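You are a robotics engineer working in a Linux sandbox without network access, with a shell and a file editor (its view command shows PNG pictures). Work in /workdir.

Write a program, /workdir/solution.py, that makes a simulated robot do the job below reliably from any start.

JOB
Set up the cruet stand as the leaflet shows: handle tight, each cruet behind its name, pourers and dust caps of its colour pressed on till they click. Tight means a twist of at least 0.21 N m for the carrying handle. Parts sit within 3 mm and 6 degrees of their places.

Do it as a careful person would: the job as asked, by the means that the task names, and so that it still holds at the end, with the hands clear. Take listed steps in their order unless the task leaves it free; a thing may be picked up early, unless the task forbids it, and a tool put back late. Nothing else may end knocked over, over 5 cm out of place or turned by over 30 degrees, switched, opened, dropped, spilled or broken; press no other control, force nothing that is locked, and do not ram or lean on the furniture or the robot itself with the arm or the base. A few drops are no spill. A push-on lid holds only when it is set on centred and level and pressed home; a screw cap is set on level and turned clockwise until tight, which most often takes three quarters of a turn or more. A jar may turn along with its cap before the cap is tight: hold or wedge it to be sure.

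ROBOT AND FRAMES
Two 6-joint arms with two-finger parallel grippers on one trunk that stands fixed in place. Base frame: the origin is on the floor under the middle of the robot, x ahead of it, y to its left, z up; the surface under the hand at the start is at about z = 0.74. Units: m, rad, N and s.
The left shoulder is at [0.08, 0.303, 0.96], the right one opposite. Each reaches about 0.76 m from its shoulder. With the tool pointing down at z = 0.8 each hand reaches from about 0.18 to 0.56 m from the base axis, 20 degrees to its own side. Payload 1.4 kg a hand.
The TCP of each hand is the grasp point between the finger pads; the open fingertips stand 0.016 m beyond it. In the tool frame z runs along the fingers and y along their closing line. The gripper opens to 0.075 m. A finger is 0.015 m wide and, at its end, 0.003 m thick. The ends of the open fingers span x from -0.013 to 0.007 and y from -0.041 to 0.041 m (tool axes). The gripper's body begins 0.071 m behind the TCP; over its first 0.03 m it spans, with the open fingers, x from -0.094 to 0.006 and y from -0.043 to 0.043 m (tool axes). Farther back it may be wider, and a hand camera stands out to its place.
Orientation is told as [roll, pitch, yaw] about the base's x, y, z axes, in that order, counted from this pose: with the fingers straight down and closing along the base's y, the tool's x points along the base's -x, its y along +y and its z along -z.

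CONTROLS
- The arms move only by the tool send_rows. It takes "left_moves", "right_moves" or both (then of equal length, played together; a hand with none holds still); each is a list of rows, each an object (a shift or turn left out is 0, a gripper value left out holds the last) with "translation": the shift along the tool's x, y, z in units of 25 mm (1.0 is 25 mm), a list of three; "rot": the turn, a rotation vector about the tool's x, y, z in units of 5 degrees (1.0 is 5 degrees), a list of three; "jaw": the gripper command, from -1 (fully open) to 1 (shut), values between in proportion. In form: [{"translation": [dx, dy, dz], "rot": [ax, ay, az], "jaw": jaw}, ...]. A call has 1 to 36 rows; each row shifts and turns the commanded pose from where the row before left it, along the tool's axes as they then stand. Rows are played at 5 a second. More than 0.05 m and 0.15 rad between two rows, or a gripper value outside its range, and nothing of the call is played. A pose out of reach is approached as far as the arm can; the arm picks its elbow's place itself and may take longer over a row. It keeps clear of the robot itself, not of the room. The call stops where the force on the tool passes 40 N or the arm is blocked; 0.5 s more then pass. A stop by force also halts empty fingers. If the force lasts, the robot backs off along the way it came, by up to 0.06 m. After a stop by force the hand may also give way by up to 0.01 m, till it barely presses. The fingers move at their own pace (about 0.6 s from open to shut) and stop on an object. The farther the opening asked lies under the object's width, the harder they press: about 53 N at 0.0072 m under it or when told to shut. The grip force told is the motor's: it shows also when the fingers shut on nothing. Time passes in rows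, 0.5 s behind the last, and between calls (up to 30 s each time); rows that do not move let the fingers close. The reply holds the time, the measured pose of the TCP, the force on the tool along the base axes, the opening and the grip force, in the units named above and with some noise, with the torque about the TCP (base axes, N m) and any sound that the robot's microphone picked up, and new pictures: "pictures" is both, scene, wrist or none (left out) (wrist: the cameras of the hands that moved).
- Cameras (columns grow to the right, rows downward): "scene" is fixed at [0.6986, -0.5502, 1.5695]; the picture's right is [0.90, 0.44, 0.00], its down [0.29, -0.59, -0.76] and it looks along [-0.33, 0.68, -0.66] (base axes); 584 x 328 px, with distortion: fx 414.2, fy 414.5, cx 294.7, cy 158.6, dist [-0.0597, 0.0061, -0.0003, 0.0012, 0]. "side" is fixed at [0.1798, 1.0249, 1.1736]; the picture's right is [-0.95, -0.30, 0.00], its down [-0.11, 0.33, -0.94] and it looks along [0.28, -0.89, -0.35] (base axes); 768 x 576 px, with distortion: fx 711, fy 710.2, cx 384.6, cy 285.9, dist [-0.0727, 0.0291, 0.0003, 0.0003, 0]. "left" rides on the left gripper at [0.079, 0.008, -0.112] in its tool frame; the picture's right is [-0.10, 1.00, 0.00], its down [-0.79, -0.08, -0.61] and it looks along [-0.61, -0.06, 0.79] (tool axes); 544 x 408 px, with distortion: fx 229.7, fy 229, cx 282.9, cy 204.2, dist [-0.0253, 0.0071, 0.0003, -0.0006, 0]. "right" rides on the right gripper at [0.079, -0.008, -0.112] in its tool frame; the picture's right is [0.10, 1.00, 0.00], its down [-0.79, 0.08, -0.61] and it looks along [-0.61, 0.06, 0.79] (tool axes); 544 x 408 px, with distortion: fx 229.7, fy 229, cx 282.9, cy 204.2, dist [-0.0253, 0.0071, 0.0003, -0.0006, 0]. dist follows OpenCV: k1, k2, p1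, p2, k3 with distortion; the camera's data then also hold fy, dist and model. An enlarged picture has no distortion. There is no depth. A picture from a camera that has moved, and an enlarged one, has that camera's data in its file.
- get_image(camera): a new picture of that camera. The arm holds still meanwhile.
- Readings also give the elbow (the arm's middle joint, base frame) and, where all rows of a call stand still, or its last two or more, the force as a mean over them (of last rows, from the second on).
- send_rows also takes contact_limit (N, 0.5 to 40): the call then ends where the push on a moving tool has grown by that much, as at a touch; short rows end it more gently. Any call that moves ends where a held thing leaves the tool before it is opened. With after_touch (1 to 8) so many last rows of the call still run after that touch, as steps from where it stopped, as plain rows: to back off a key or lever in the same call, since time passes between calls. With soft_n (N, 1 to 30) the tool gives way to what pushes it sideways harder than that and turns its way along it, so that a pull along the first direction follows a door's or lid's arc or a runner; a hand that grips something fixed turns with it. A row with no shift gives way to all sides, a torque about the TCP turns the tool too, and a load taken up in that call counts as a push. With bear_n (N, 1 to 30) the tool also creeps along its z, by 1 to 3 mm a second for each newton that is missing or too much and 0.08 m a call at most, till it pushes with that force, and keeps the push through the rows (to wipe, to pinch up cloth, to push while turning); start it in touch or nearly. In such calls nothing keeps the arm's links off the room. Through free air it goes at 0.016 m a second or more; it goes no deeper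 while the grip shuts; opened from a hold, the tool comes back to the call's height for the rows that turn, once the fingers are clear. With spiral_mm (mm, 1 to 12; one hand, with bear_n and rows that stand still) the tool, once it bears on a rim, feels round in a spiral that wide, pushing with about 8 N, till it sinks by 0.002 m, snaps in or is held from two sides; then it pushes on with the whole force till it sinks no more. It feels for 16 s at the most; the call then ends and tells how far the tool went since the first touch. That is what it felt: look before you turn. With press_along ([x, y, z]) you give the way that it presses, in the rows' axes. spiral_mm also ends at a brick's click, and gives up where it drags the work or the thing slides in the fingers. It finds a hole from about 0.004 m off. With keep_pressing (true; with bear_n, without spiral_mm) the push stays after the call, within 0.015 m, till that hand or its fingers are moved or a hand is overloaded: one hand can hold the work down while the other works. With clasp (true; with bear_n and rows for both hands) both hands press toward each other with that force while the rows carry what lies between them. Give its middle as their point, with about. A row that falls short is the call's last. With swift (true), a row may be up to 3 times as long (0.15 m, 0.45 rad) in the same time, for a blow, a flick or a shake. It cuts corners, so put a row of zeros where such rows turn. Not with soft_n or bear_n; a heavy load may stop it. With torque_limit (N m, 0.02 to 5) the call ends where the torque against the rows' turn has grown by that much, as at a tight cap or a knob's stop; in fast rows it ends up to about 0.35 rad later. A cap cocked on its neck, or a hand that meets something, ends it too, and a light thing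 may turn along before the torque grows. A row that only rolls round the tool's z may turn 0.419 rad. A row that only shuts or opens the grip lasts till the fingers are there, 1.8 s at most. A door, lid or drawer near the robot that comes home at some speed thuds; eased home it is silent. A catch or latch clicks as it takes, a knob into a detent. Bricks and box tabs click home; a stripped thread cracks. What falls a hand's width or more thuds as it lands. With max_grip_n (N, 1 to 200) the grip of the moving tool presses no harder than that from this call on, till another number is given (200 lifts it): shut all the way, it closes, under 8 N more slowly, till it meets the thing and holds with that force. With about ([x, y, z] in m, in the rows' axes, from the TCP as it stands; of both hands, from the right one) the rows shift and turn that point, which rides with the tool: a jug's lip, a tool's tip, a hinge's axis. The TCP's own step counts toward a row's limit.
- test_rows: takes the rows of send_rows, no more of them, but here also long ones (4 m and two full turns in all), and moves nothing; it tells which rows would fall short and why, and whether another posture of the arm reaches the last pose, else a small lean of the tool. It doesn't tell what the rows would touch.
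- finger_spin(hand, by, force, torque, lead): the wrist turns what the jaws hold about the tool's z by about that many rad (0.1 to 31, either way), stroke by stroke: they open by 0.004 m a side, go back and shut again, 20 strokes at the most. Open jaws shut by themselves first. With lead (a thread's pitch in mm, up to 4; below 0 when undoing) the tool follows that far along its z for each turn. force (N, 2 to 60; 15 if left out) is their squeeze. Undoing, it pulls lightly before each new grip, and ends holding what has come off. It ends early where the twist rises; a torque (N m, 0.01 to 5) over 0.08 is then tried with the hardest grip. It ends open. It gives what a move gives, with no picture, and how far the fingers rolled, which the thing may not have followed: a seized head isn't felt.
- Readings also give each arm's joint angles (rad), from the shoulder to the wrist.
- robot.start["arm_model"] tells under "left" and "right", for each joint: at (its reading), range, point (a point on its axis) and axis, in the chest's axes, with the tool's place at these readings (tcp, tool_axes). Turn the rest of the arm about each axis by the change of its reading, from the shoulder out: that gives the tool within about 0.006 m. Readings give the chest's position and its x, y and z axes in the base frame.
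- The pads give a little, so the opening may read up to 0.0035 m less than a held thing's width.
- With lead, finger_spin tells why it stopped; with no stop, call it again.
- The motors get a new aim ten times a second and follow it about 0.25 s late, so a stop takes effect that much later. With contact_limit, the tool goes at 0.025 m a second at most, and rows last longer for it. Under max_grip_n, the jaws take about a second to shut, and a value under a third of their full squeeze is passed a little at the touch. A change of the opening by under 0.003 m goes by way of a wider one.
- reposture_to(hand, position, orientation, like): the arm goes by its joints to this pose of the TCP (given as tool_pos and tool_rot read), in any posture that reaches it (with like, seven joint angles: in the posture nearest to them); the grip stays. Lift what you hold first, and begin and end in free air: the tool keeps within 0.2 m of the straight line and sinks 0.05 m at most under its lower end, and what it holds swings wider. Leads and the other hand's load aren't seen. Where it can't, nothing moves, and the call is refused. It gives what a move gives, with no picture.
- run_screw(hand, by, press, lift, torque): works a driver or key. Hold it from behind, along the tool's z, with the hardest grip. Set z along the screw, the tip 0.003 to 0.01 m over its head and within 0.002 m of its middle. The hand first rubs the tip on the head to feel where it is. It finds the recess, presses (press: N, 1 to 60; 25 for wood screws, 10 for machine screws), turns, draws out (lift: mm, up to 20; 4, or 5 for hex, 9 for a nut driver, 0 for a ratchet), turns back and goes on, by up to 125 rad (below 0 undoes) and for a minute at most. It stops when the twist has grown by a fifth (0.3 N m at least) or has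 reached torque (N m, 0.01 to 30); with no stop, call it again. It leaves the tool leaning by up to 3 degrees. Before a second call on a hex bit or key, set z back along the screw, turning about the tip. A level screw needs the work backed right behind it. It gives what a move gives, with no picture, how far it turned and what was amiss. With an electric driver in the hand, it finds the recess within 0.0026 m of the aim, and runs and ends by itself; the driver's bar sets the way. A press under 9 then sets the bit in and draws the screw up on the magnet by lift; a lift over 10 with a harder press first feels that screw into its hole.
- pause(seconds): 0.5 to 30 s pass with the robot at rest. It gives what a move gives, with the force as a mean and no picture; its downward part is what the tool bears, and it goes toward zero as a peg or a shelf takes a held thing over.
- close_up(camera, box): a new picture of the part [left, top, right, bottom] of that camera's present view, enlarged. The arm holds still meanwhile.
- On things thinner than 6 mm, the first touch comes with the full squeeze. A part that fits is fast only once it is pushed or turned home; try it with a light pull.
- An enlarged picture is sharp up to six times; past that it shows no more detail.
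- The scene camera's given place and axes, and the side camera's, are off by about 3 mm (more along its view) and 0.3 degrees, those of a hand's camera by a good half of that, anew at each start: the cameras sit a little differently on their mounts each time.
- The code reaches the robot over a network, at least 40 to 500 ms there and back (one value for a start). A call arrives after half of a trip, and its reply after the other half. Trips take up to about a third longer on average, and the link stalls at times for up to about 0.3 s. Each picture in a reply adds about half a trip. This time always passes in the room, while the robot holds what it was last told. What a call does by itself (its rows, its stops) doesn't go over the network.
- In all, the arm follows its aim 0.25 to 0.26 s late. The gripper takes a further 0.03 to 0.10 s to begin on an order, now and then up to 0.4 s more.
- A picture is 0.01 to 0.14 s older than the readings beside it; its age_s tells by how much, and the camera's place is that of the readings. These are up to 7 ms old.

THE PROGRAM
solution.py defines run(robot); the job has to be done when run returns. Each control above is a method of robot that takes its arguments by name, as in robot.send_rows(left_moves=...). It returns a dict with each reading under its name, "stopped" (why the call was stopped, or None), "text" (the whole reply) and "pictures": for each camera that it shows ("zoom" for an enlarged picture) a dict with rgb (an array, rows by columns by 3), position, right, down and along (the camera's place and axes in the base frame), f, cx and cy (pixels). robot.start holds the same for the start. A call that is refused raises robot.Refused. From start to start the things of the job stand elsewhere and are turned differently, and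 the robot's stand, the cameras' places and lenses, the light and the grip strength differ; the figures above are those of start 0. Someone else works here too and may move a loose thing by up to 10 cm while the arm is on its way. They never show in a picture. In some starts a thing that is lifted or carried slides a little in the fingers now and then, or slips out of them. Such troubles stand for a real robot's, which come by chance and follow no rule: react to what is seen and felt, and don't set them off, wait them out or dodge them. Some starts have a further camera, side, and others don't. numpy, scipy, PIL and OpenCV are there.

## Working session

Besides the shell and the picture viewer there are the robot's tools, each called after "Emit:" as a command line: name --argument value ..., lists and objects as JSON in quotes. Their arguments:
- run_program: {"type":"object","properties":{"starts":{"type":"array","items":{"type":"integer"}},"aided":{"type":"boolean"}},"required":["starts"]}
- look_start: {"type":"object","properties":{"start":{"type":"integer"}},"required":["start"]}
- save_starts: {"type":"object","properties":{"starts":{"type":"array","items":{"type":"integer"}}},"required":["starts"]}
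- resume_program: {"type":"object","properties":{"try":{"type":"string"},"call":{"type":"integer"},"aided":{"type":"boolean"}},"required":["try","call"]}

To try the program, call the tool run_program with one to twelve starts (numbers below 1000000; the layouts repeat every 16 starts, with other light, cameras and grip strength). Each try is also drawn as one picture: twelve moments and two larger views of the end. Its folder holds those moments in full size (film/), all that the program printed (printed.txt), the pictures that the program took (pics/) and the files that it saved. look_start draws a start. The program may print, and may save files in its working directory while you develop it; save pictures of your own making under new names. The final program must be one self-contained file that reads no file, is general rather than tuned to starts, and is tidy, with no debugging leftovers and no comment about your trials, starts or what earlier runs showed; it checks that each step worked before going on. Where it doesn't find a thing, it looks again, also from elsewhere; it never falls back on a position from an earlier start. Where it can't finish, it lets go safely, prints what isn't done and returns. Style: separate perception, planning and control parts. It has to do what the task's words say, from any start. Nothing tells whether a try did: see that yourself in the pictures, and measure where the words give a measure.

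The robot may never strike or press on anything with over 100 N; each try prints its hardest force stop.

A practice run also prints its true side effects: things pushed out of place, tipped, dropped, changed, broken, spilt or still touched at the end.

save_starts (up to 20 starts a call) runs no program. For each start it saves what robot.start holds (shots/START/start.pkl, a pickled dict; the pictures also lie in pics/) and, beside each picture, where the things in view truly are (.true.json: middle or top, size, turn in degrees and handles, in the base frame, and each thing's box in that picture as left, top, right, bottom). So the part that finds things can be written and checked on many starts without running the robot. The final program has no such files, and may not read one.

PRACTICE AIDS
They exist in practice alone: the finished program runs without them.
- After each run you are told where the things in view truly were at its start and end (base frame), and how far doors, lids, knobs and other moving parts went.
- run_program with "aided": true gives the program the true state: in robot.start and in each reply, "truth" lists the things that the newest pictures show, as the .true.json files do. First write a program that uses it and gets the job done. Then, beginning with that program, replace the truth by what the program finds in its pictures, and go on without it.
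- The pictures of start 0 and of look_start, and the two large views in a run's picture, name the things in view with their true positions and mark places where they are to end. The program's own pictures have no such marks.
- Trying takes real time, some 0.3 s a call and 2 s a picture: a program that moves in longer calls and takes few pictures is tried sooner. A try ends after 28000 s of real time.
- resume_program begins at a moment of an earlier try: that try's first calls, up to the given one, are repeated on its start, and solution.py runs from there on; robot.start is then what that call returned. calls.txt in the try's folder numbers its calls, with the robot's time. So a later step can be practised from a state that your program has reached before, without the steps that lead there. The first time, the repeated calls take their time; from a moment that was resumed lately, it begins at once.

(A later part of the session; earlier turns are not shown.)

```bash
cd /workdir && cat src/j_world.py
```

```text
# ======================================================================================
# Perception: what is known of the table
# ======================================================================================

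ORDER = ['guard', 'handle', 'green cruet', 'red cruet', 'green pourer', 'red pourer', 'green cap', 'red cap']
HANDLE_SEAT, THREAD_START, CRUET_SEAT, CAP_SEAT = 82, 87, 17.2, 32
GOOD_FIT, GOOD_SCORE = 0.4, 0.25
ON_TABLE, FALLEN = spread((4, 4, 0.1), (0.1, 0.1, 3)), spread((4, 4, 1.5), 5)


class Part(Frame):
    """A thing on the table. It is lost until a picture has shown it; fast: clicked on or screwed tight."""

    def __init__(self, belief, name):
        self.name, self.kind, self.lost, self.fast = name, KINDS[name], True, False
        self.origin, self.width, self.failed_grasps = None, None, []
        super().__init__(belief, None, np.eye(4), ON_TABLE, self.kind.shape)

    @property
    def skin(self):
        return carry(self.pose, self.shape.skin)

    @property
    def grip(self):
        """How it is held, while it is."""
        return Grip(inverse(self.local), self.width)

    def put(self, parent, pose, covariance):
        self.attach(parent, pose if parent is None else inverse(parent.pose) @ pose, covariance)
        self.lost = False

    def lies_under(self, part, pose):
        """Whether the middle of a part at that pose is over this thing."""
        middle = carry(inverse(self.pose) @ pose, part.shape.middle)
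        return np.all((middle > self.shape.low)[:2] & (middle < self.shape.high)[:2])

    def rides_on(self, frame):
        return self.parent is frame or isinstance(self.parent, Part) and self.parent.rides_on(frame)


class Seat:
    """A part's place on its host. levels: the heights (mm) at which the way down narrows, from the first on;
    tip: how far the part reaches below its origin; guide: what it passes through first."""

    def __init__(self, host, local, levels, best_tilt=0.3, tip=0, guide=None, screwed=False, clicks=False):
        self.host, self.local, self.tip = host, local, -UP * tip * MM
        self.levels, self.depth = np.array(levels) * MM, levels[0] * MM
        self.best_tilt, self.guide, self.screwed, self.clicks = best_tilt, guide, screwed, clicks

    @property
    def pose(self):
        return self.host.pose @ self.local

    @property
    def mouth(self):
        mouth = carry(self.pose, self.tip + UP * self.depth)
        if self.guide is not None:
            holes = carry(self.guide.pose, np.array([[x, 0, GUARD_HEIGHT] for x in (-WELL_X, WELL_X)]) * MM)
            mouth[:2] = holes[norm(holes - mouth).argmin(), :2]
        return mouth

    def offset(self, part):
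        return carry(inverse(self.pose), carry(part.pose, self.tip)) - self.tip

    def height(self, part):
        return self.offset(part)[2]

    def target(self, part, height):
        """The part's pose at this height over the seat, turned as nearly as may be like it is now."""
        yaw = yaw_of(inverse(self.pose) @ part.pose)
        yaw -= wrap(yaw, part.kind.symmetry) if part.kind.symmetry else 0
        way = self.mouth - carry(self.pose, self.tip)
        return shifted(self.pose @ spin(yaw), np.r_[way[:2] * np.clip(height / max(self.depth, MM), 0, 1), height])

    def engages(self, part):
        sunk = self.depth - self.height(part)
        return 0.004 < sunk < self.depth + 0.008 and norm(self.offset(part)[:2]) < max(0.006, 0.25 * sunk)

    def holds(self, part, snugly=False):
        """Whether the part is home: within the job's bounds or, snugly, well within them."""
        if part.lost or part.parent is not self.host or (self.screwed or self.clicks) and not part.fast:
            return False
        turn = norm(step_between(part.pose, self.target(part, 0))[3:])
        if snugly and not part.fast and (self.height(part) > 1.4 * MM or turn > 2.5 * DEG):
            return False
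        return norm(self.offset(part)) < 2.8 * MM and turn < 5.5 * DEG


def plan_seats(parts):
    """Where each part belongs, as the leaflet shows it."""
    base, at = parts['base'], lambda x, z: pose_of(np.array([x, 0, z]) * MM)
    seats = {'guard': Seat(base, at(0, POST_SHOULDER), [STUD_TOP - POST_SHOULDER], 0.2),
             'handle': Seat(base, at(0, HANDLE_SEAT), [STUD_TOP - HANDLE_SEAT], 0.1, screwed=True)}
    for colour, x in (('green', -WELL_X), ('red', WELL_X)):
        cruet, pourer = parts[colour + ' cruet'], parts[colour + ' pourer']
        seats[cruet.name] = Seat(base, at(x, CRUET_SEAT), [HANDLE_SEAT - CRUET_SEAT, BASE_HEIGHT - CRUET_SEAT], 0.4, guide=parts['guard'])
        seats[pourer.name] = Seat(cruet, at(0, CRUET_HEIGHT), [PLUG_LENGTH], tip=PLUG_LENGTH, clicks=True)
        seats[colour + ' cap'] = Seat(pourer, at(0, CAP_SEAT), [SPOUT_TOP - CAP_SEAT], clicks=True)
    return {parts[name]: seats[name] for name in ORDER}


class World:
    def __init__(self, robot):
        self.belief = Belief()
        self.parts = {name: Part(self.belief, name) for name in KINDS}
        self.base, self.seats, self.table = self.parts['base'], plan_seats(self.parts), None
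        self.trunk = Frame(self.belief, None, np.eye(4), spread(0, 0), TRUNK)
        self.hands = [Hand(robot, self.belief, name) for name in ('left', 'right')]
        self.hands[0].other, self.hands[1].other = self.hands[::-1]
        self.eyes = [Eye(robot, self.belief, name) for name in ('scene', 'side') if name in robot.start['pictures']] + self.hands

    @property
    def robot_parts(self):
        return [self.trunk, *(hand.tool for hand in self.hands)]

    def others(self, *parts):
        return [other for other in self.parts.values() if other not in parts and not other.lost]

    def fit(self, view, camera, bodies):
        """Fits the bodies in a view, leaving out those that don't fit; gives the quality of each that shows."""
        scenery, qualities = [*self.others(), *self.robot_parts], {}
        while bodies:
            saved = self.belief.save()
            found = fit_view(self.belief, view, camera, bodies, scenery)
            qualities.update(found)
            if min(found.values(), default=1) >= GOOD_FIT:
                break
            self.belief.restore(saved)
            bodies = [body for body in found if found[body] > min(found.values())]
        view.pose = camera.pose
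        return qualities

    def enlarged_view(self, eye, body, points):
        middle = points.mean(axis=0)
        doubt = np.sqrt(np.trace(self.belief.doubt(body, eye.camera, middle)))
        return eye.picture(points, 6 + 1.5 * doubt * eye.lens.f / norm(middle - eye.camera.position))

    def sees(self, eye, part):
        """Measures a part in an enlarged picture; tells whether it is there."""
        return self.fit(self.enlarged_view(eye, part, part.skin), eye.camera, [part]).get(part, 0) >= GOOD_FIT

    def track(self, eyes, bodies, points):
        """Measures bodies that may have shifted, in each eye's enlarged picture of the points.

        Tells for each whether it fits in any picture; None if it shows in none."""
        seen = dict.fromkeys(bodies)
        for body in bodies:
            body.loosen(spread(0.5, 0.6) if body.parent in [hand.tool for hand in self.hands] else spread(*body.kind.play))
        for eye in eyes:
            view, before = self.enlarged_view(eye, bodies[0], points), self.belief.save()
            found = self.fit(view, eye.camera, bodies)
            strays = [body for body in found if found[body] < GOOD_FIT and not seen[body]]
            if strays:
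                after = self.belief.save()
                self.belief.restore(before)
                for body in strays:
                    body.loosen(spread((5, 5, 0), (0, 0, 4)) if body.parent is None else spread(4, 6))
                again = self.fit(view, eye.camera, bodies)
                if sum(again.values()) > sum(found.values()) + 0.15 and any(again.get(body, 0) >= GOOD_FIT for body in strays):
                    found = again
                else:
                    self.belief.restore(after)
            seen.update({body: bool(seen[body]) or quality >= GOOD_FIT for body, quality in found.items()})
        return seen

    def wide_view(self, eye):
        """A whole picture, with the depth at which the arms block it."""
        view = eye.picture()
        pixels = view.coarse_pixels(4)
        blind = np.minimum(cast_rays(view, pixels, placed(self.robot_parts))[0], 9)
        for hand in self.hands:
            balls = arm_balls(hand, hand.tool.pose[None])[0]
            for ball, radius, depth in zip(balls, BALL_RADII, carry(inverse(view.pose), balls)[:, 2]):
                if hand is not eye and depth > radius:
                    covered = norm(pixels - view.project(ball)) < view.f * radius / depth
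                    blind[covered] = np.minimum(blind[covered], depth)
        view.eye, view.blind = eye, view.enlarged(cv2.erode(blind, np.ones((3, 3))))
        return view

    def evidence_on(self, part, views):
        """The views' evidence for a part among all else that is known, and what rides on the part."""
        riders = [other for other in self.others() if other.rides_on(part)]
        known = placed(self.others(part, *riders))
        return [Evidence(view, known) for view in views], [(rider.shape, inverse(part.pose) @ rider.pose) for rider in riders]

    def has_moved(self, part, views):
        """Whether the views show bare table in the part's place, or show the part beside it."""
        evidences, _ = self.evidence_on(part, views)
        shifts = square_grid((-20, -20), (20, 20), 1) * 0.006
        scores = sum(evidence.scores([(part.shape, part.pose)], shifts) for evidence in evidences)
        here = scores[norm(shifts) < 0.009].max()
        return here < -0.2 or scores.max() > max(here, 0) + GOOD_SCORE

    def sightings(self, part, evidences, riders, way, support=None):
        """Scores and poses that the evidence offers for a part that rests in a given way, on the table or on a support."""
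        rest, area = part.kind.rests[way], SEARCH_AREA
        if support is not None:
            area = support.position[:2] + [[-0.09], [0.09]]
            rest = rest if way == 'in the rack' else raised(rest, carry(support.pose, support.kind.mark)[2] - TABLE_Z)
        found = search(evidences, part.kind, rest, area, riders)
        return [(score, pose) for score, pose in found if score > GOOD_SCORE and (support is None or support.lies_under(part, pose))]

    def rests_for(self, part, fallen):
        """The ways in which a part may rest, each with its support or None for the table."""
        rack = self.parts['rack']
        supports = [self.parts[name] for name in ('base', 'guard', 'rack') if fallen and part in self.seats]
        for way in part.kind.rests:
            if way == 'in the rack':
                yield from [(way, rack)] * (not rack.lost)
            elif way != 'lying' or fallen:
                yield way, None
                yield from ((way, support) for support in supports if support is not part and not support.lost)

    def find(self, part, views):
        """Searches the views for a thing as it stands at the outset."""
        evidences, riders = self.evidence_on(part, views)
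        for rest in self.rests_for(part, fallen=False):
            for _, pose in self.sightings(part, evidences, riders, *rest):
                return part.put(None, pose, ON_TABLE)

    def find_again(self, part, views):
        """Searches fresh views for a thing that may have been moved or dropped, and measures it from close."""
        evidences, riders = self.evidence_on(part, views)
        scores = lambda pose: [evidence.scores([(part.shape, pose)], np.zeros((1, 3)))[0] for evidence in evidences]
        guesses = [(score, pose, None) for rest in self.rests_for(part, fallen=True)
                   for score, pose in self.sightings(part, evidences, riders, *rest)]
        seat = self.seats.get(part)
        if seat is not None and not seat.host.lost:
            poses = [raised(seat.pose, height) for height in np.arange(0, seat.depth + 0.003, 0.003)]
            guesses.append(max(((sum(scores(pose)), pose, seat.host) for pose in poses), key=lambda guess: guess[0]))
        guesses = sorted((guess for guess in guesses if guess[0] > GOOD_SCORE), key=lambda guess: -guess[0])
        part.lost = True
        for _ in range(3):
            if not guesses:
                break
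            middle = carry(guesses[0][1], part.shape.middle)
            near = lambda guess: norm(carry(guess[1], part.shape.middle) - middle) < part.shape.radius
            rivals, guesses = [guess[1:] for guess in guesses if near(guess)], [guess for guess in guesses if not near(guess)]
            flip = pose_of(middle) @ spin(np.pi) @ pose_of(-middle)
            rivals += [(flip @ pose, host) for pose, host in rivals if lean_of(pose) > 0.5]
            plainness = np.max([scores(pose) for pose, _ in rivals], axis=0)
            sharpness = [(score - 0.08) / view.pixel_size(middle) for score, view in zip(plainness, views)]
            best = np.argsort(sharpness)[::-1]
            if self.choose(part, rivals, [views[index].eye for index in best[:2] if sharpness[index] > 0 or index == best[0]]):
                return

    def choose(self, part, rivals, eyes):
        """Keeps that of the rival poses, each with its host, which the eyes' enlarged pictures bear out best."""
        points = np.vstack([carry(pose, part.shape.skin) for pose, _ in rivals])
        views = {eye: eye.picture(points, 12) for eye in eyes}
        outcomes, before = [], self.belief.save()
        for pose, host in rivals:
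            self.belief.restore(before)
            part.put(host, pose, ON_TABLE if host is None and lean_of(pose) < 0.5 else FALLEN)
            qualities = [self.fit(view, eye.camera, [part]).get(part, 0) for eye, view in views.items()]
            outcomes.append((sum(qualities), qualities[0], host, self.belief.save()))
        _, quality, part.parent, after = max(outcomes, key=lambda outcome: outcome[0])
        self.belief.restore(after)
        part.lost = quality < GOOD_FIT
        return not part.lost
```

```bash
cd /workdir && cat src/k_job.py src/l_job.py src/m_run.py
```

```text
# ======================================================================================
# The job: getting about and looking round
# ======================================================================================

# Places high over the near edge of the table to look from: reach, turn toward the middle, tilt.
STATIONS = [(0.24, 0.3, 0.25), (0.3, 0.7, 0.15), (0.3, -0.2, 0.4), (0.2, 0.0, 0.2)]


class Scout:
    def __init__(self, world):
        self.world, self.rng, self.surveyed = world, np.random.default_rng(0), False

    def room(self, hand):
        return Room(hand, self.world.others(hand.load), hand.opening, hand.load, [hand.other.tool.pose])

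    def travel(self, hand, goal):
        route = None if goal is None else plan_route(self.room(hand), hand.tool.pose, goal, self.rng)
        if route is None:
            raise Setback('the %s hand has no free way' % hand.name)
        for corner in route:
            hand.move(corner)

    def try_travel(self, hand, goal):
        """A journey that is worth making but that the job can do without."""
        route = None if goal is None else plan_route(self.room(hand), hand.tool.pose, goal, self.rng)
        for corner in route if route is not None and span(hand, hand.tool.pose, goal) > 0.01 else ():
            hand.move(corner)

    def make_way(self, hand, working_poses):
        self.try_travel(hand, plan_retreat(hand, working_poses))

    def go_to_stations(self, station):
        reach, inward, tilt = station
        for hand in self.world.hands:
            azimuth = -np.sign(hand.root.position[1]) * inward
            if hand.load is None:
                self.try_travel(hand, pose_of(hand.root.position + rot_z(azimuth) @ (reach, 0, 0.06), tool_rotation(azimuth, tilt)))

    def find_base(self):
        """Finds the base in whichever camera shows it best; gives the views, placed relative to it."""
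        world, base = self.world, self.world.base
        for station in STATIONS:
            self.go_to_stations(station)
            views = [world.wide_view(eye) for eye in world.eyes]
            found = {view: search([Evidence(view, [])], base.kind, base.kind.rests['standing'])[0] for view in views}
            for view in sorted(views, key=lambda view: -found[view][0]):
                if found[view][0] > GOOD_SCORE and base.lost:
                    base.put(None, found[view][1], spread((30, 30, 0.1), (0.05, 0.05, 5)))
                    base.lost = world.fit(view, view.eye.camera, [base]).get(base, 0) < GOOD_FIT
            if not base.lost:
                break
        else:
            raise Setback('the base is nowhere to be seen')
        views = [view for view in views if found[view][0] > GOOD_SCORE and world.sees(view.eye, base) or view.eye not in world.hands]
        return {view: inverse(base.pose) @ view.eye.camera.pose for view in views}

    def survey(self):
        """Finds everything on the table, and meanwhile learns from the base how each arm truly stands."""
        world, base = self.world, self.world.base
        for hand in world.hands:
            fingers = carry(hand.tool.pose, [[0, y, z] for y in (-0.05, 0.05) for z in (-0.03, 0.02)])
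            world.fit(world.enlarged_view(hand, hand.tool, fingers), hand.camera, [hand.tool])
        views = self.find_base()

        def find(names):
            for view, on_base in views.items():
                view.pose = base.pose @ on_base
            for name in names:
                world.find(world.parts[name], list(views))

        find(['leaflet', 'other leaflet'])
        for hand in world.hands:
            self.make_way(hand.other, [pose_of(base.position + UP * 0.22, tool_rotation(0, 0))])
            tried, measured = [hand.camera.position], sum(view.eye is hand for view in views)
            while measured < 3 and len(tried) < 6:
                self.try_travel(hand, plan_view(hand, base, world.others(), tried, lowest=0.94))
                tried.append(hand.camera.position)
                if world.sees(hand, base):
                    views[world.wide_view(hand)] = inverse(base.pose) @ hand.camera.pose
                    measured += 1
        find(['leaflet', 'other leaflet', 'rack', *ORDER])
        world.table = np.array([part.position for part in world.others() if part is not world.parts['other leaflet']])
        self.surveyed = True
        self.look_round(fresh=False)

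    def notice_moves(self, eyes):
        """Looks whether the loose things are still in their places; tells whether any is not."""
        world = self.world
        views = [world.wide_view(eye) for eye in eyes]
        moved = [part for part in world.others() if part.parent is None and 'leaflet' not in part.name and world.has_moved(part, views)]
        for part in moved:
            part.lost = True
        return bool(moved)

    def look_round(self, fresh=True):
        """Searches for all that is lost: from where the cameras are, then from one station after another."""
        world = self.world
        lost = lambda: [part for part in world.parts.values() if part.lost and 'leaflet' not in part.name]
        if fresh:
            self.notice_moves(world.eyes)
        for station in [None, *STATIONS]:
            if lost():
                if station is not None:
                    self.go_to_stations(station)
                views = [world.wide_view(eye) for eye in world.eyes]
                for part in lost():
                    world.find_again(part, views)


# ======================================================================================
# The job: taking each part and seating it
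# ======================================================================================

ROUNDS, TRIES, MAX_STROKES = 3, 12, 40
FREE_TWIST, SEATED_TWIST, TIGHT_TWIST = 0.17, 0.25, 0.45
NO_PUSH = np.zeros(6)


class Job(Scout):
    def __init__(self, world):
        super().__init__(world)
        self.worker = self.last_grasp = None

    def tool_for(self, part, seat, height):
        return seat.target(part, height) @ inverse(part.local)

    def pick(self, part, transfer):
        world, hand, (grasp, part.width) = self.world, transfer.hand, transfer.grip
        self.make_way(hand.other, [part.pose @ grasp, *transfer.onward])
        hand.grip(approach_opening(part.width))
        self.travel(hand, plan_overlook(self.room(hand), backed_off(part.pose @ grasp, HOVER)))
        if self.notice_moves([hand]):
            raise Setback('something has been moved')
        self.worker, self.last_grasp = hand, (hand, part.pose @ grasp)
        self.travel(hand, backed_off(part.pose @ grasp, HOVER))
        for distance in (0.015, 0.0):
            part.loosen(spread((2, 2, 0.1), (0.1, 0.1, 1)) if lean_of(part.pose) < 0.5 else spread((2, 2, 0.5), 2))
            if not world.sees(hand, part):
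                part.lost = True
                raise Setback('the %s is not where it was' % part.name)
            hand.move(backed_off(part.pose @ grasp, distance + 0.002), 0.01)
            hand.settle(backed_off(part.pose @ grasp, distance), GRIP_POINT, 1.5 * MM, 1.5 * MM, 1.5 * DEG, tries=3)
        part.origin, seated = part.pose, world.seats[part].engages(part)
        unsquared = step_between(inverse(grasp), inverse(hand.tool.pose) @ part.pose)
        self.close_on(hand, part)
        part.attach(hand.tool, nudged(inverse(grasp), unsquared * (1, 0, 1, 0, 1, 0)), spread((1.5, 0.7, 1.5), (1, 2.5, 1)))
        hand.load = part
        if not seated:
            self.lift(hand, part)

    def lift(self, hand, part):
        """Raises the part off its rest and sees that it has come along."""
        taken = part.local
        hand.move(raised(hand.tool.pose, part.kind.lift), 0.005)
        if not hand.grips(part) or not self.world.track([hand], [part], part.skin)[part]:
            raise Slip('the %s does not show in the hand' % part.name)
        slide = part.local @ inverse(taken)
        if norm(carry(slide, GRIP_POINT) - GRIP_POINT) > part.kind.slack:
            raise Slip('the %s has slid in the fingers' % part.name)

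    def close_on(self, hand, part):
        hand.grip(0)
        if not hand.grips(part):
            raise Setback('the fingers did not close on the %s' % part.name)

    def watch(self, eyes, part, seat):
        """Measures a part against its seat."""
        world = self.world
        stand = [thing for thing in (world.base, world.parts['guard']) if thing is world.base or thing.rides_on(world.base)]
        points = np.vstack([part.skin, seat.mouth + 0.016 * np.array(list(product((-1, 1), repeat=3)))])
        seen = world.track(eyes, list(dict.fromkeys([part, seat.host, *stand])), points)
        if not seen[part] and part.parent is seat.host:
            part.lost = True
        hosts = stand if seat.host is world.base else [seat.host]
        if not seen[part] or len(eyes) > 1 and not any(seen[host] for host in hosts):
            raise Setback('the %s or its seat does not show where it should' % part.name)

    def bring_over(self, hand, part, seat):
        """Holds the part over its seat, with the other hand's camera watching from the side."""
        for _ in range(3):
            held = part.local
            sides, _, cost = best_side(hand, part, part.grip, seat, self.world.others(part))
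            if not np.isfinite(cost):
                raise Setback('there is no room to seat the %s' % part.name)
            at_seat = seat.pose @ sides @ inverse(held)
            self.make_way(hand.other, at_seat)
            self.travel(hand, raised(at_seat[0], seat.depth + LEAD_IN))
            self.try_travel(hand.other, plan_lookout(hand.other, seat, self.world.others(), at_seat))
            self.watch([hand, hand.other], part, seat)
            if span(hand, at_seat[0], seat.pose @ sides[0] @ inverse(part.local)) < 0.015:
                return

    def enter(self, hand, part, seat, level):
        """Gets the part's lower end past a level at which the way to its seat narrows."""
        plunge = min(0.006, 0.6 * level)
        passed = lambda: seat.height(part) < level - 0.65 * plunge
        if seat.height(part) > level + 0.03:
            hand.move(self.tool_for(part, seat, level + 0.009), 0.004, pushes=NO_PUSH)
        for _ in range(4):
            hand.settle(self.tool_for(part, seat, level + 0.007), carry(part.local, seat.tip), 1.5 * MM, 2.5 * MM, tries=2)
            self.watch([hand, hand.other], part, seat)
            tip = carry(part.local, seat.tip)
            hand.settle(self.tool_for(part, seat, level + 0.003), tip, 0.7 * MM, 1.5 * MM, 1.3 * DEG)
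            hand.nudge(self.tool_for(part, seat, level - plunge), tip, wrist=False, rows=3, pushes=NO_PUSH)
            for sway in (0, 1.5, 2.5):
                if not passed():
                    hand.press(carry(hand.tool.pose, tip), 3, sway)
            if passed() and seat.engages(part):
                return
            hand.move(raised(hand.tool.pose, level + 0.007 - seat.height(part)), 0.005)
        raise Setback('the %s does not go in' % part.name)

    def confirm_entry(self, hand, part, seat):
        self.watch([hand, hand.other], part, seat)
        if not seat.engages(part):
            hand.move(raised(hand.tool.pose, max(seat.depth + 0.007 - seat.height(part), 0)), 0.005)
            raise Setback('the %s is not on its seat' % part.name)

    def bed(self, hand, part, seat):
        """Lowers the part and works it down to the bottom."""
        for force, sway in ((4, 0), (3, 0), (4, 3), (6, 3), (9, 3.5)):
            hand.move(self.tool_for(part, seat, 0), 0.004, pushes=NO_PUSH)
            if (force, sway) != (4, 0):
                hand.wiggle(part.position, force, (3 if part.kind.symmetry else 9) * DEG)
            hand.press(part.position, force, sway)
            if seat.height(part) < 0.004 or force == 9:
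                self.confirm_entry(hand, part, seat)
                if seat.height(part) < 1.2 * MM:
                    break

    def click(self, hand, part, seat):
        hand.move(self.tool_for(part, seat, 0), 0.004, pushes=NO_PUSH)
        for force, sway in ((8, 0), (13, 0), (18, 2), (24, 3)):
            if 'snap' not in hand.sounds:
                hand.press(part.position, force, sway)
        if 'snap' in hand.sounds:
            part.fast = True
        else:
            self.confirm_entry(hand, part, seat)

    def screw(self, hand, part, seat):
        """Runs the handle down its thread, stroke by stroke, and tightens it."""
        start_height = (THREAD_START - HANDLE_SEAT) * MM
        hand.move(self.tool_for(part, seat, min(start_height, seat.height(part))), 0.004, pushes=NO_PUSH)
        hand.press(part.position, 4)
        self.confirm_entry(hand, part, seat)
        grasp = part.grip.pose
        sides, stroke, _ = best_side(hand, part, part.grip, seat, self.world.others(part))
        facing, hand.load = (seat.pose @ sides[0])[:3, :3], None
        part.put(seat.host, raised(seat.pose, min(start_height, seat.height(part))), spread((0.3, 0.3, 1), 0.5))
        start = lambda: pose_of(part.position, facing) @ grasp
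        for count in range(MAX_STROKES):
            if abs(heading_of(hand, start()) - heading_of(hand, hand.tool.pose)) > 12 * DEG:
                self.swing_back(hand, part, start())
                part.loosen(spread((0, 0, 0.4), 0))
                seat.host.loosen(spread((1, 1, 0), (0, 0, 1)))
                if count % 2:
                    self.watch([hand], part, seat)
                hand.settle(start(), GRIP_POINT, 1.2 * MM, 1.5 * MM, 1.5 * DEG, tries=3)
                self.close_on(hand, part)
            if self.turn(hand, part, max(stroke, 40 * DEG), 4, torque_limit=SEATED_TWIST) and self.tighten(hand, part):
                seat.host.loosen(spread((3, 3, 0), (0, 0, 5)))
                part.loosen(spread((0, 0, 1), 0))
                part.fast = True
                return
        raise Setback('the handle does not come tight')

    def swing_back(self, hand, part, start):
        hand.relax()
        hand.grip(part.width + RELEASE_PLAY)
        back = heading_of(hand, hand.tool.pose) - heading_of(hand, start)
        angles = np.linspace(back, 0, int(abs(back) / 0.11) + 2)[1:]
        hand.drive(hand.angles_for(np.array([turned_about(part.position, angle, start) for angle in angles])))

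    def turn(self, hand, part, angle, force, **limit):
        """Turns the gripped handle clockwise while pressing on it; tells whether the twist stopped that."""
        angles = np.linspace(0, -angle, int(angle / (5 * DEG)) + 2)[1:]
        path = hand.angles_for(np.array([turned_about(part.position, angle, hand.tool.pose) for angle in angles]))
        try:
            hand.drive(path, (0, 0, -force, 0, 0, 0), part.position, **limit)
        except Setback as stop:
            if 'torque' not in str(stop):
                raise
            return True
        return False

    def tighten(self, hand, part):
        """Turns on in small steps until the twist shows that the handle is tight, or that it still runs free."""
        twists = []
        for angle in (4.9, 4.9, 4.9, 5.5, 6, 7, 8):
            self.turn(hand, part, angle * DEG, 8)
            twists.append(hand.twist(part.position))
            if twists[-1] > TIGHT_TWIST or len(twists) > 2 and twists[-1] < FREE_TWIST:
                return twists[-1] > TIGHT_TWIST
        return np.median(twists[-3:]) > 0.38

    def let_go(self, hand, part, host):
        hand.relax()
        if hand.load is part:
            part.put(host, part.pose, spread(1, 1.5))
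        hand.load = self.worker = None
        hand.grip(min(part.width + RELEASE_PLAY, MAX_OPENING))
        hand.move(backed_off(hand.tool.pose, HOVER), 0.008)

    def insert(self, hand, part, seat):
        hand.sounds = ''
        if not seat.engages(part):
            self.bring_over(hand, part, seat)
        for level in seat.levels:
            if seat.height(part) > level - 0.003 or not seat.engages(part):
                self.enter(hand, part, seat, level)
        (self.screw if seat.screwed else self.click if seat.clicks else self.bed)(hand, part, seat)
        self.let_go(hand, part, seat.host)
        self.watch([hand, hand.other], part, seat)

    def set_down(self, hand, part, pose):
        """Puts the held part down in a free place."""
        if norm((part.position - pose[:3, 3])[:2]) > 0.015 or norm(part.pose[:3, 2] - pose[:3, 2]) > 0.4:
            goal = placing(0, hand, part.grip, part, spare_seat(self.world.base, pose), self.world.others(part)).onward[0]
            self.make_way(hand.other, [goal])
            self.travel(hand, raised(goal, part.kind.lift))
            self.world.track([hand], [part], part.skin)
        pose = pose @ spin(yaw_of(inverse(pose) @ part.pose))
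        goal, rise = pose @ inverse(part.local), part.position[2] - pose[2, 3]
        if rise > 0.006:
            hand.settle(raised(goal, rise), part.local[:3, 3], MM, 3 * MM, 2 * DEG, tries=4)
            hand.move(goal, 0.004, pushes=NO_PUSH)
        hand.press(hand.tool.position, 1.5)
        self.let_go(hand, part, None)
        part.lost = True

    def take(self, part, seat):
        """Picks a part up for its seat; if it lies awkwardly for that, it is first put down better."""
        world, others = self.world, self.world.others(part)
        ways = seatings(world.hands, part, seat, others)
        if not ways:
            raise Impasse('there is no room to seat the %s' % part.name)
        direct = plan_transfer(part, part.pose, ways, others)
        if not np.isfinite(direct.cost):
            spots = spare_spots(part, others, world.table, self.rng)
            detour, spot = plan_detour(world.hands, part, ways, world.base, others, spots)
            if spot is None:
                raise Impasse('the %s cannot be reached' % part.name)
            self.pick(part, detour)
            self.set_down(detour.hand, part, spot)
            raise Setback('the %s has been put down anew' % part.name)
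        self.pick(part, direct)

    def recover(self, part, put_back):
        """Frees the hand that was at work, unless it still holds its part and is to try again."""
        hand, seat = self.worker, self.world.seats[part]
        if hand is not None and hand.load is not None and not hand.grips(part):
            part.attach(None, part.pose, FALLEN)
            part.lost, hand.load = True, None
        if hand is not None and hand.load is None:
            self.let_go(hand, part, None)
        elif hand is not None and seat.engages(part) and (put_back or seat.guide is not None):
            self.let_go(hand, part, seat.host)
            part.lost = True
        elif hand is not None and put_back:
            self.set_down(hand, part, part.origin)
        elif hand is not None:
            hand.relax()

    def mount(self, part):
        """Brings a part home, whatever state it is in."""
        seat, failures, impasses, put_back = self.world.seats[part], 0, 0, False
        for tried in range(TRIES + 1):
            if self.worker is None and seat.holds(part, snugly=tried in (1, 2)) or impasses > 2:
                return
            try:
                self.recover(part, put_back or tried == TRIES)
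                if failures or part.lost:
                    self.look_round()
                if tried == TRIES or part.lost or seat.host.lost:
                    return
                if not seat.holds(part, snugly=True):
                    if self.worker is None:
                        self.take(part, seat)
                    self.insert(self.worker, part, seat)
            except Impasse as impasse:
                print('%s: %s' % (part.name, impasse))
                self.go_to_stations(STATIONS[impasses])
                impasses, part.lost = impasses + 1, True
            except Setback as setback:
                print('%s: %s' % (part.name, setback))
                failures += 1
                put_back = isinstance(setback, Slip) or failures % 3 == 0
                if self.worker is not None and not isinstance(setback, Slip):
                    part.failed_grasps.append(self.last_grasp)

    def withdraw(self, part):
        """Puts down whatever is still held and frees the hand."""
        for _ in range(3):
            try:
                self.recover(part, put_back=True)
            except Setback as setback:
                print('%s: %s' % (part.name, setback))

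    def inspect(self):
        """Draws both hands back and measures the whole stand; gives the parts that are not home."""
        world = self.world
        self.go_to_stations(STATIONS[0])
        mounted = [part for part in world.others() if part.rides_on(world.base)]
        if mounted:
            points = np.vstack([part.skin for part in (world.base, *mounted)])
            for part, seen in world.track(world.eyes, [world.base, *mounted], points).items():
                part.lost = seen is False
        return [part for part, seat in world.seats.items() if not seat.holds(part)]

    def assemble(self):
        for part in self.world.seats:
            self.mount(part)
            self.withdraw(part)
            if not self.world.seats[part].holds(part):
                return


def run(robot):
    job = Job(World(robot))
    for _ in range(ROUNDS):
        try:
            if not job.surveyed:
                job.survey()
            job.assemble()
            if not job.inspect():
                break
        except Setback as setback:
            print('Setback: %s.' % setback)
    undone = [part.name for part, seat in job.world.seats.items() if not seat.holds(part)]
    print('Not done: %s.' % ', '.join(undone) if undone else 'The cruet stand is set up.')
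```

```bash
cd /workdir && cat src/i_hand.py src/g_search.py
```

```text
# ======================================================================================
# Control: one arm. Its joints are springs with friction, so each aim is the wanted angle
# plus a lead for the friction plus the twist that gives the wanted force.
# ======================================================================================

STIFFNESS = np.array([80, 80, 80, 10, 10, 10.0])
FRICTION_LEAD = np.array([3.5, 11, 6, 5, 3, 4]) * 1e-3
LEAST_STEP = np.array([0.6, 0.4, 0.6, 2, 2, 3]) * 1e-3
AIM_SLACK = np.array([0.1, 0.1, 0.1, -0.02, -0.02, -0.02])
MAX_ROWS = 36


def row_between(start, end):
    step = inverse(start) @ end
    return {'translation': (step[:3, 3] / 0.025).tolist(), 'rot': (vector_of(step[:3, :3]) / (5 * DEG)).tolist()}


class Setback(Exception):
    """A step went wrong in a way that another try may put right."""


class Slip(Setback):
    """The part is no longer held well enough to go on with."""


class Impasse(Setback):
    """As things are seen to stand, there is no way to do the step."""


class Eye:
    """A fixed camera."""

    def __init__(self, robot, belief, name):
        self.robot, self.name, self.lens = robot, name, View(robot.start['pictures'][name])
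        self.camera = Frame(belief, None, self.lens.pose, spread(3.5, 0.3))

    def call(self, control, **arguments):
        try:
            return getattr(self.robot, control)(**arguments)
        except self.robot.Refused as refusal:
            raise Setback('%s was refused: %s' % (control, refusal))

    def picture(self, points=None, margin=8):
        """A new view, enlarged round the points if there are any."""
        if points is None:
            reply = self.call('get_image', camera=self.name)
        else:
            self.lens.pose = self.camera.pose
            pixels = self.lens.project(points)
            low = np.clip(pixels.min(axis=0) - margin, 0, self.lens.size - 60)
            high = np.clip(pixels.max(axis=0) + margin, low + 60, self.lens.size)
            reply = self.call('close_up', camera=self.name, box=[int(v) for v in (*low, *high)])
        view = View(reply['pictures'][self.name if points is None else 'zoom'], self.lens.cast)
        self.take_in_picture(reply, view)
        view.pose = self.camera.pose
        return view

    def take_in_picture(self, reply, view):
        pass


class Hand(Eye):
    """An arm with its gripper and its camera."""

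    def __init__(self, robot, belief, name):
        super().__init__(robot, belief, name)
        self.root_as_read = pose_of((0.06, 0.3 if name == 'left' else -0.3, 0.96))
        self.root = Frame(belief, None, self.root_as_read, spread(10, (0.4, 0.4, 0.01)))
        as_read = self.pose_in(robot.start)
        self.joints = Joints(belief, self.root, arm_angles(inverse(self.root_as_read) @ as_read))
        self.tool = Frame(belief, self.joints, np.eye(4), spread((1, 1, 2.5), 0.05))
        self.mount_as_read = inverse(as_read) @ self.lens.pose
        self.camera.attach(self.tool, self.mount_as_read, spread(1.7, 0.2))
        self.aim, self.bias, self.friction = self.joints.reading, np.zeros(6), FRICTION_LEAD
        self.heading, self.load, self.other, self.sounds = np.zeros(6), None, None, ''
        self.take_in(robot.start)

    def pose_in(self, reply):
        rotation = Rotation.from_euler('xyz', reply[self.name + '_tool_rot']).as_matrix() @ TOOL_DOWN
        return pose_of(reply[self.name + '_tool_pos'], rotation)

    def read(self, as_read):
        self.joints.read(arm_angles(inverse(self.root_as_read) @ as_read))

    def take_in(self, reply):
        self.read(self.pose_in(reply))
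        self.opening = reply[self.name + '_gripper_width']
        self.tool.shape = gripper_shape(round(self.opening / MM, 1))

    def angles_for(self, poses):
        """What the joints read when the tool truly stands at these poses."""
        return arm_angles(inverse(self.root.pose) @ poses @ inverse(self.tool.local)) - self.joints.offset

    def posture(self, poses):
        """The angles at which the joints truly stand then."""
        return arm_angles(inverse(self.root_as_read) @ poses)

    def margin(self, poses):
        return np.minimum(joint_margin(self.angles_for(poses)), joint_margin(self.posture(poses)))

    def jacobian(self, q, point):
        axes = np.kron(np.eye(2), self.root.pose[:3, :3])
        return axes @ arm_jacobian(q + self.joints.offset, carry(inverse(self.root.pose), point))

    def send(self, aims, jaw=None, **limits):
        """Plays the rows that take the joints' aim through these values."""
        waypoints = [self.aim]
        for aim in np.clip(np.reshape(aims, (-1, 6)), JOINT_LOW - AIM_SLACK, JOINT_HIGH + AIM_SLACK):
            step = step_between(arm_chain(waypoints[-1])[0], arm_chain(aim)[0])
            count = int(max(norm(step[:3]) / 0.042, norm(step[3:]) / 0.13)) + 1
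            waypoints += list(np.linspace(waypoints[-1], aim, count + 1)[1:])
        waypoints += [self.aim] * (len(waypoints) == 1)
        rows = [row_between(arm_chain(start)[0], arm_chain(end)[0]) for start, end in zip(waypoints, waypoints[1:])]
        if jaw is not None:
            rows[0]['jaw'] = float(np.clip(1 - 2 * jaw / MAX_OPENING, -1, 1))
        for first in range(0, len(rows), MAX_ROWS):
            self.reply = self.call('send_rows', **{self.name + '_moves': rows[first:first + MAX_ROWS]}, **limits)
            self.aim = waypoints[min(first + MAX_ROWS, len(rows))]
            self.take_in(self.reply)
            self.sounds += str(self.reply.get('heard', ''))
            if self.reply['stopped']:
                self.aim = self.joints.reading
                if self.load is None and 'left the tool' in self.reply['stopped']:
                    return
                raise Setback(self.reply['stopped'])
            if 'out of reach' in self.reply['text']:
                self.aim = self.joints.reading + self.bias + self.heading * self.friction
                raise Setback('the %s arm fell short' % self.name)

    def drive(self, path, pushes=None, at=None, **options):
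        """Moves the joints along a path; pushes are the forces and torques to exert at a point meanwhile."""
        aims, before = [], self.joints.reading
        wrenches = np.zeros((len(path), 6)) if pushes is None else np.broadcast_to(pushes, (len(path), 6))
        for q, wrench in zip(path, wrenches):
            self.heading = np.clip(self.heading + (q - before) / LEAST_STEP, -1, 1)
            torque = self.jacobian(q, self.tool.position if at is None else at).T @ wrench
            if self.load is not None:
                tcp = (self.root.pose @ arm_chain(q + self.joints.offset)[0])[:3, 3]
                torque = torque + self.jacobian(q, tcp)[2] * self.load.kind.weight
            aims.append(q + self.bias + self.heading * self.friction + torque / STIFFNESS)
            before = q
        self.send(aims, **options)
        miss = path[-1] - self.joints.reading
        if pushes is None:
            learnt = np.clip(miss, -0.012, 0.012)
            self.bias = np.clip(self.bias + 0.5 * learnt, -0.05, 0.05)
            self.friction = np.clip(self.friction + 0.15 * self.heading * learnt, 0.4 * FRICTION_LEAD, 2 * FRICTION_LEAD)
        return miss

    def move(self, target, step=0.03, **options):
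        return self.drive(self.angles_for(straight(self, self.tool.pose, target, step)), **options)

    def grip(self, opening):
        self.send([], opening)

    def grips(self, part):
        return abs(self.opening - part.width + 0.0015) < 0.003

    def twist(self, axis):
        """The torque about an upright axis that resists a clockwise turn."""
        force, moment = (np.array(self.reply[self.name + key]) for key in ('_force', '_moment'))
        return (moment + np.cross(self.tool.position - axis, force))[2]

    def error(self, target, point):
        """Shift of a point (tool frame) and turn that would bring the tool to the target."""
        return np.r_[carry(target, point) - carry(self.tool.pose, point), step_between(self.tool.pose, target)[3:]]

    def nudge(self, target, point, wrist=True, rows=1, **options):
        """A small move toward the target; the wrist, whose joints jerk most, can be left at rest."""
        q, error = self.joints.reading, self.error(target, point)
        count = 6 if wrist else 3
        change = np.linalg.solve(self.jacobian(q, carry(self.tool.pose, point))[:count, :count], error[:count])
        if not wrist:
            self.heading[3:] = 0
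        self.drive(q + np.outer(np.arange(1, rows + 1) / rows, np.pad(change, (0, 6 - count))), **options)

    def settle(self, target, point, sideways, height, turn=1.0 * DEG, tries=8):
        """Brings a point of the tool within these bounds of its place; tells whether it got there."""
        for tried in range(tries + 1):
            error = self.error(target, point)
            turned = norm(error[3:]) > turn
            if norm(error[:2]) < sideways and abs(error[2]) < height and not turned:
                return True
            if tried < tries:
                self.nudge(target, point, wrist=turned, rows=1 + int(norm(error[:3]) / 0.008))
        return False

    def relax(self):
        """Stops pushing on whatever the hand touches."""
        self.heading = np.zeros(6)
        self.drive([self.joints.reading] * 2, np.zeros(6))

    def press(self, point, force, sway=0.0):
        """Pushes down at a point, swaying round once and a half if asked to."""
        angles = np.arange(12) * np.pi / 4 if sway else []
        pushes = [(sway * np.cos(a), sway * np.sin(a), -force, 0, 0, 0) for a in angles] + [(0, 0, -force, 0, 0, 0)] * 2
        self.heading = np.zeros(6)
        self.drive([self.joints.reading] * len(pushes), pushes, point)

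    def wiggle(self, point, force, angle):
        """Pushes down at a point while turning to and fro about the upright through it."""
        turns = angle * np.array([0.5, 1, 0.5, 0, -0.5, -1, -0.5, 0] * 2)
        path = self.angles_for(np.array([turned_about(point, turn, self.tool.pose) for turn in turns]))
        self.drive(path, (0, 0, -force, 0, 0, 0), point)

    def take_in_picture(self, reply, view):
        self.sounds += str(reply.get('heard', ''))
        self.read(view.pose @ inverse(self.mount_as_read))


# ======================================================================================
# Perception: searching wide views for a thing
# ======================================================================================

SEARCH_AREA = np.array([[0.08, -0.75], [0.92, 0.75]])


def template(view, bodies):
    """Points that the bodies would show and points just beside them, with surfaces and signed weights."""
    corners = view.project(np.vstack([carry(pose, shape.skin) for shape, pose in bodies]))
    low, high = np.clip([corners.min(axis=0), corners.max(axis=0)], -view.size, 2 * view.size)
    step = max(np.sqrt(np.prod(high - low) / 600), 0.8)
    gap = max(1.5, 2 / step)
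    pixels = np.stack(np.meshgrid(*(np.arange(a - 2 * gap * step, b + 2 * gap * step, step) for a, b in zip(low, high))), axis=-1)
    depth, surface = cast_rays(view, pixels, bodies)
    if np.isinf(depth).all():
        return np.zeros((0, 3)), np.zeros(0, int), np.zeros(0)
    distance, nearest = distance_transform_edt(np.isinf(depth), return_indices=True)
    depth, surface = depth[tuple(nearest)], surface[tuple(nearest)]
    points = view.pose[:3, 3] + view.rays(pixels) * depth[..., None]
    groups = []
    for region, count, total in ((distance == 0, 130, 1), ((distance > 0.7 * gap) & (distance <= 2 * gap), 70, -2)):
        chosen = np.flatnonzero(region)
        chosen = chosen[np.linspace(0, len(chosen) - 1, min(count, len(chosen))).astype(int)]
        surfaces = surface.ravel()[chosen]
        weights = np.bincount(surfaces)[surfaces] ** -0.5
        groups.append((points.reshape(-1, 3)[chosen], surfaces, total * weights / weights.sum()))
    return tuple(np.concatenate(column) for column in zip(*groups))


class Evidence:
    """What a wide view shows beyond the table and the known bodies."""

    def __init__(self, view, known):
        self.view, self.charts = view, {}
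        depth, surface = cast_rays(view, view.coarse_pixels(2), known)
        self.depth = np.minimum(view.enlarged(depth), view.blind)
        self.explained = view.surface_map(SURFACE['table'])
        for shown in np.unique(surface):
            region = view.enlarged(cv2.dilate(np.uint8(surface == shown), np.ones((3, 3))))
            self.explained = np.maximum(self.explained, region * view.surface_map(shown))

    def chart(self, surface):
        """How much better the surface explains each pixel than what is known does."""
        if surface not in self.charts:
            self.charts[surface] = self.view.surface_map(surface) - self.explained
        return self.charts[surface]

    def lookup(self, points):
        """The points' pixels (row, column) and whether they are in plain sight."""
        local = carry(inverse(self.view.pose), points)
        pixels = self.view.centre + self.view.f * local[..., :2] / np.maximum(local[..., 2:], 0.01)
        columns, rows = np.moveaxis(np.clip(pixels + 0.5, 0, self.view.size - 1).astype(int), -1, 0)
        return rows, columns, self.view.shows(pixels) & (local[..., 2] > 0.03) & (local[..., 2] < self.depth[rows, columns] + 0.004)

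    def promise(self, surface, points, size):
        """How much a patch of the surface of about that size (m) stands out at each point."""
        blur = np.clip(size / self.view.pixel_size(points.mean(axis=0)), 1, 20)
        near, far = (cv2.GaussianBlur(np.maximum(self.chart(surface), 0), (0, 0), k * blur) for k in (1, 3))
        rows, columns, seen = self.lookup(points)
        return seen * np.maximum(near - 0.8 * far, 0)[rows, columns]

    def scores(self, bodies, shifts):
        """For each shift of the bodies, from -1 (bare table) to 1: how plainly the view shows them there."""
        points, surfaces, weights = template(self.view, bodies)
        rows, columns, seen = self.lookup(points + shifts[:, None])
        values = np.zeros(seen.shape, np.float32)
        for surface in np.unique(surfaces):
            group = surfaces == surface
            values[:, group] = self.chart(surface)[rows[:, group], columns[:, group]]
        return (np.where(weights > 0, values, np.maximum(values, 0)) * seen) @ weights


def square_grid(low, high, step):
    ticks = [np.arange(a, b + 1e-9, step) for a, b in zip(low, high)]
    return np.stack(np.meshgrid(*ticks, [0.0]), axis=-1).reshape(-1, 3)


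def search(evidences, kind, rest, area=SEARCH_AREA, riders=()):
    """The best scores in the area, each with its pose, for a thing that rests in a given way.

    rest is its pose with its middle over the origin; riders are the shapes on it with their poses in its frame."""
    step = max(0.12 * kind.shape.radius, 3 * MM)
    first, last = kind.facing if lean_of(rest) < 0.5 else (0, 2 * np.pi)
    yaws = np.arange(first, last + 1e-6, 15 * DEG)

    def best_of(places, yaws, chosen):
        centre, found = places.mean(axis=0), []
        for yaw in yaws:
            pose = pose_of(centre, rot_z(yaw)) @ rest
            bodies = [(kind.shape, pose)] + [(shape, pose @ local) for shape, local in riders]
            scores = sum(evidences[index].scores(bodies, places - centre) for index in chosen)
            found.append((scores.max(), tuple(places[scores.argmax()]), yaw))
        return max(found)

    places = square_grid(*area, step)
    promises = np.array([evidence.promise(kind.key, places + UP * carry(rest, kind.mark)[2], 2 * step) for evidence in evidences])
    promise = promises.sum(axis=0)
    cells = np.unique(np.floor(places / max(0.12, 8 * step)), axis=0, return_inverse=True)[1].ravel()
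    likely = promise >= 0.15 * promise.max()
    rough = []
    for cell in sorted(np.unique(cells[likely]), key=lambda cell: promise[cells == cell].max())[-20:]:
        within = likely & (cells == cell)
        rough.append(best_of(places[within], yaws, np.argsort(promises[:, within].max(axis=1))[-3:]))
    results = []
    for found in sorted(rough)[-4:]:
        for share in (1 / 2, 1 / 6):
            _, place, yaw = found
            turns = yaw + np.arange(-2, 3) * share * 10 * DEG if len(yaws) > 1 else yaws
            found = best_of(square_grid((-3, -3), (3, 3), 1) * share * step + place, turns, range(len(evidences)))
        results.append((found[0], pose_of(found[1], rot_z(found[2])) @ rest))
    return sorted(results, key=lambda result: -result[0])
```

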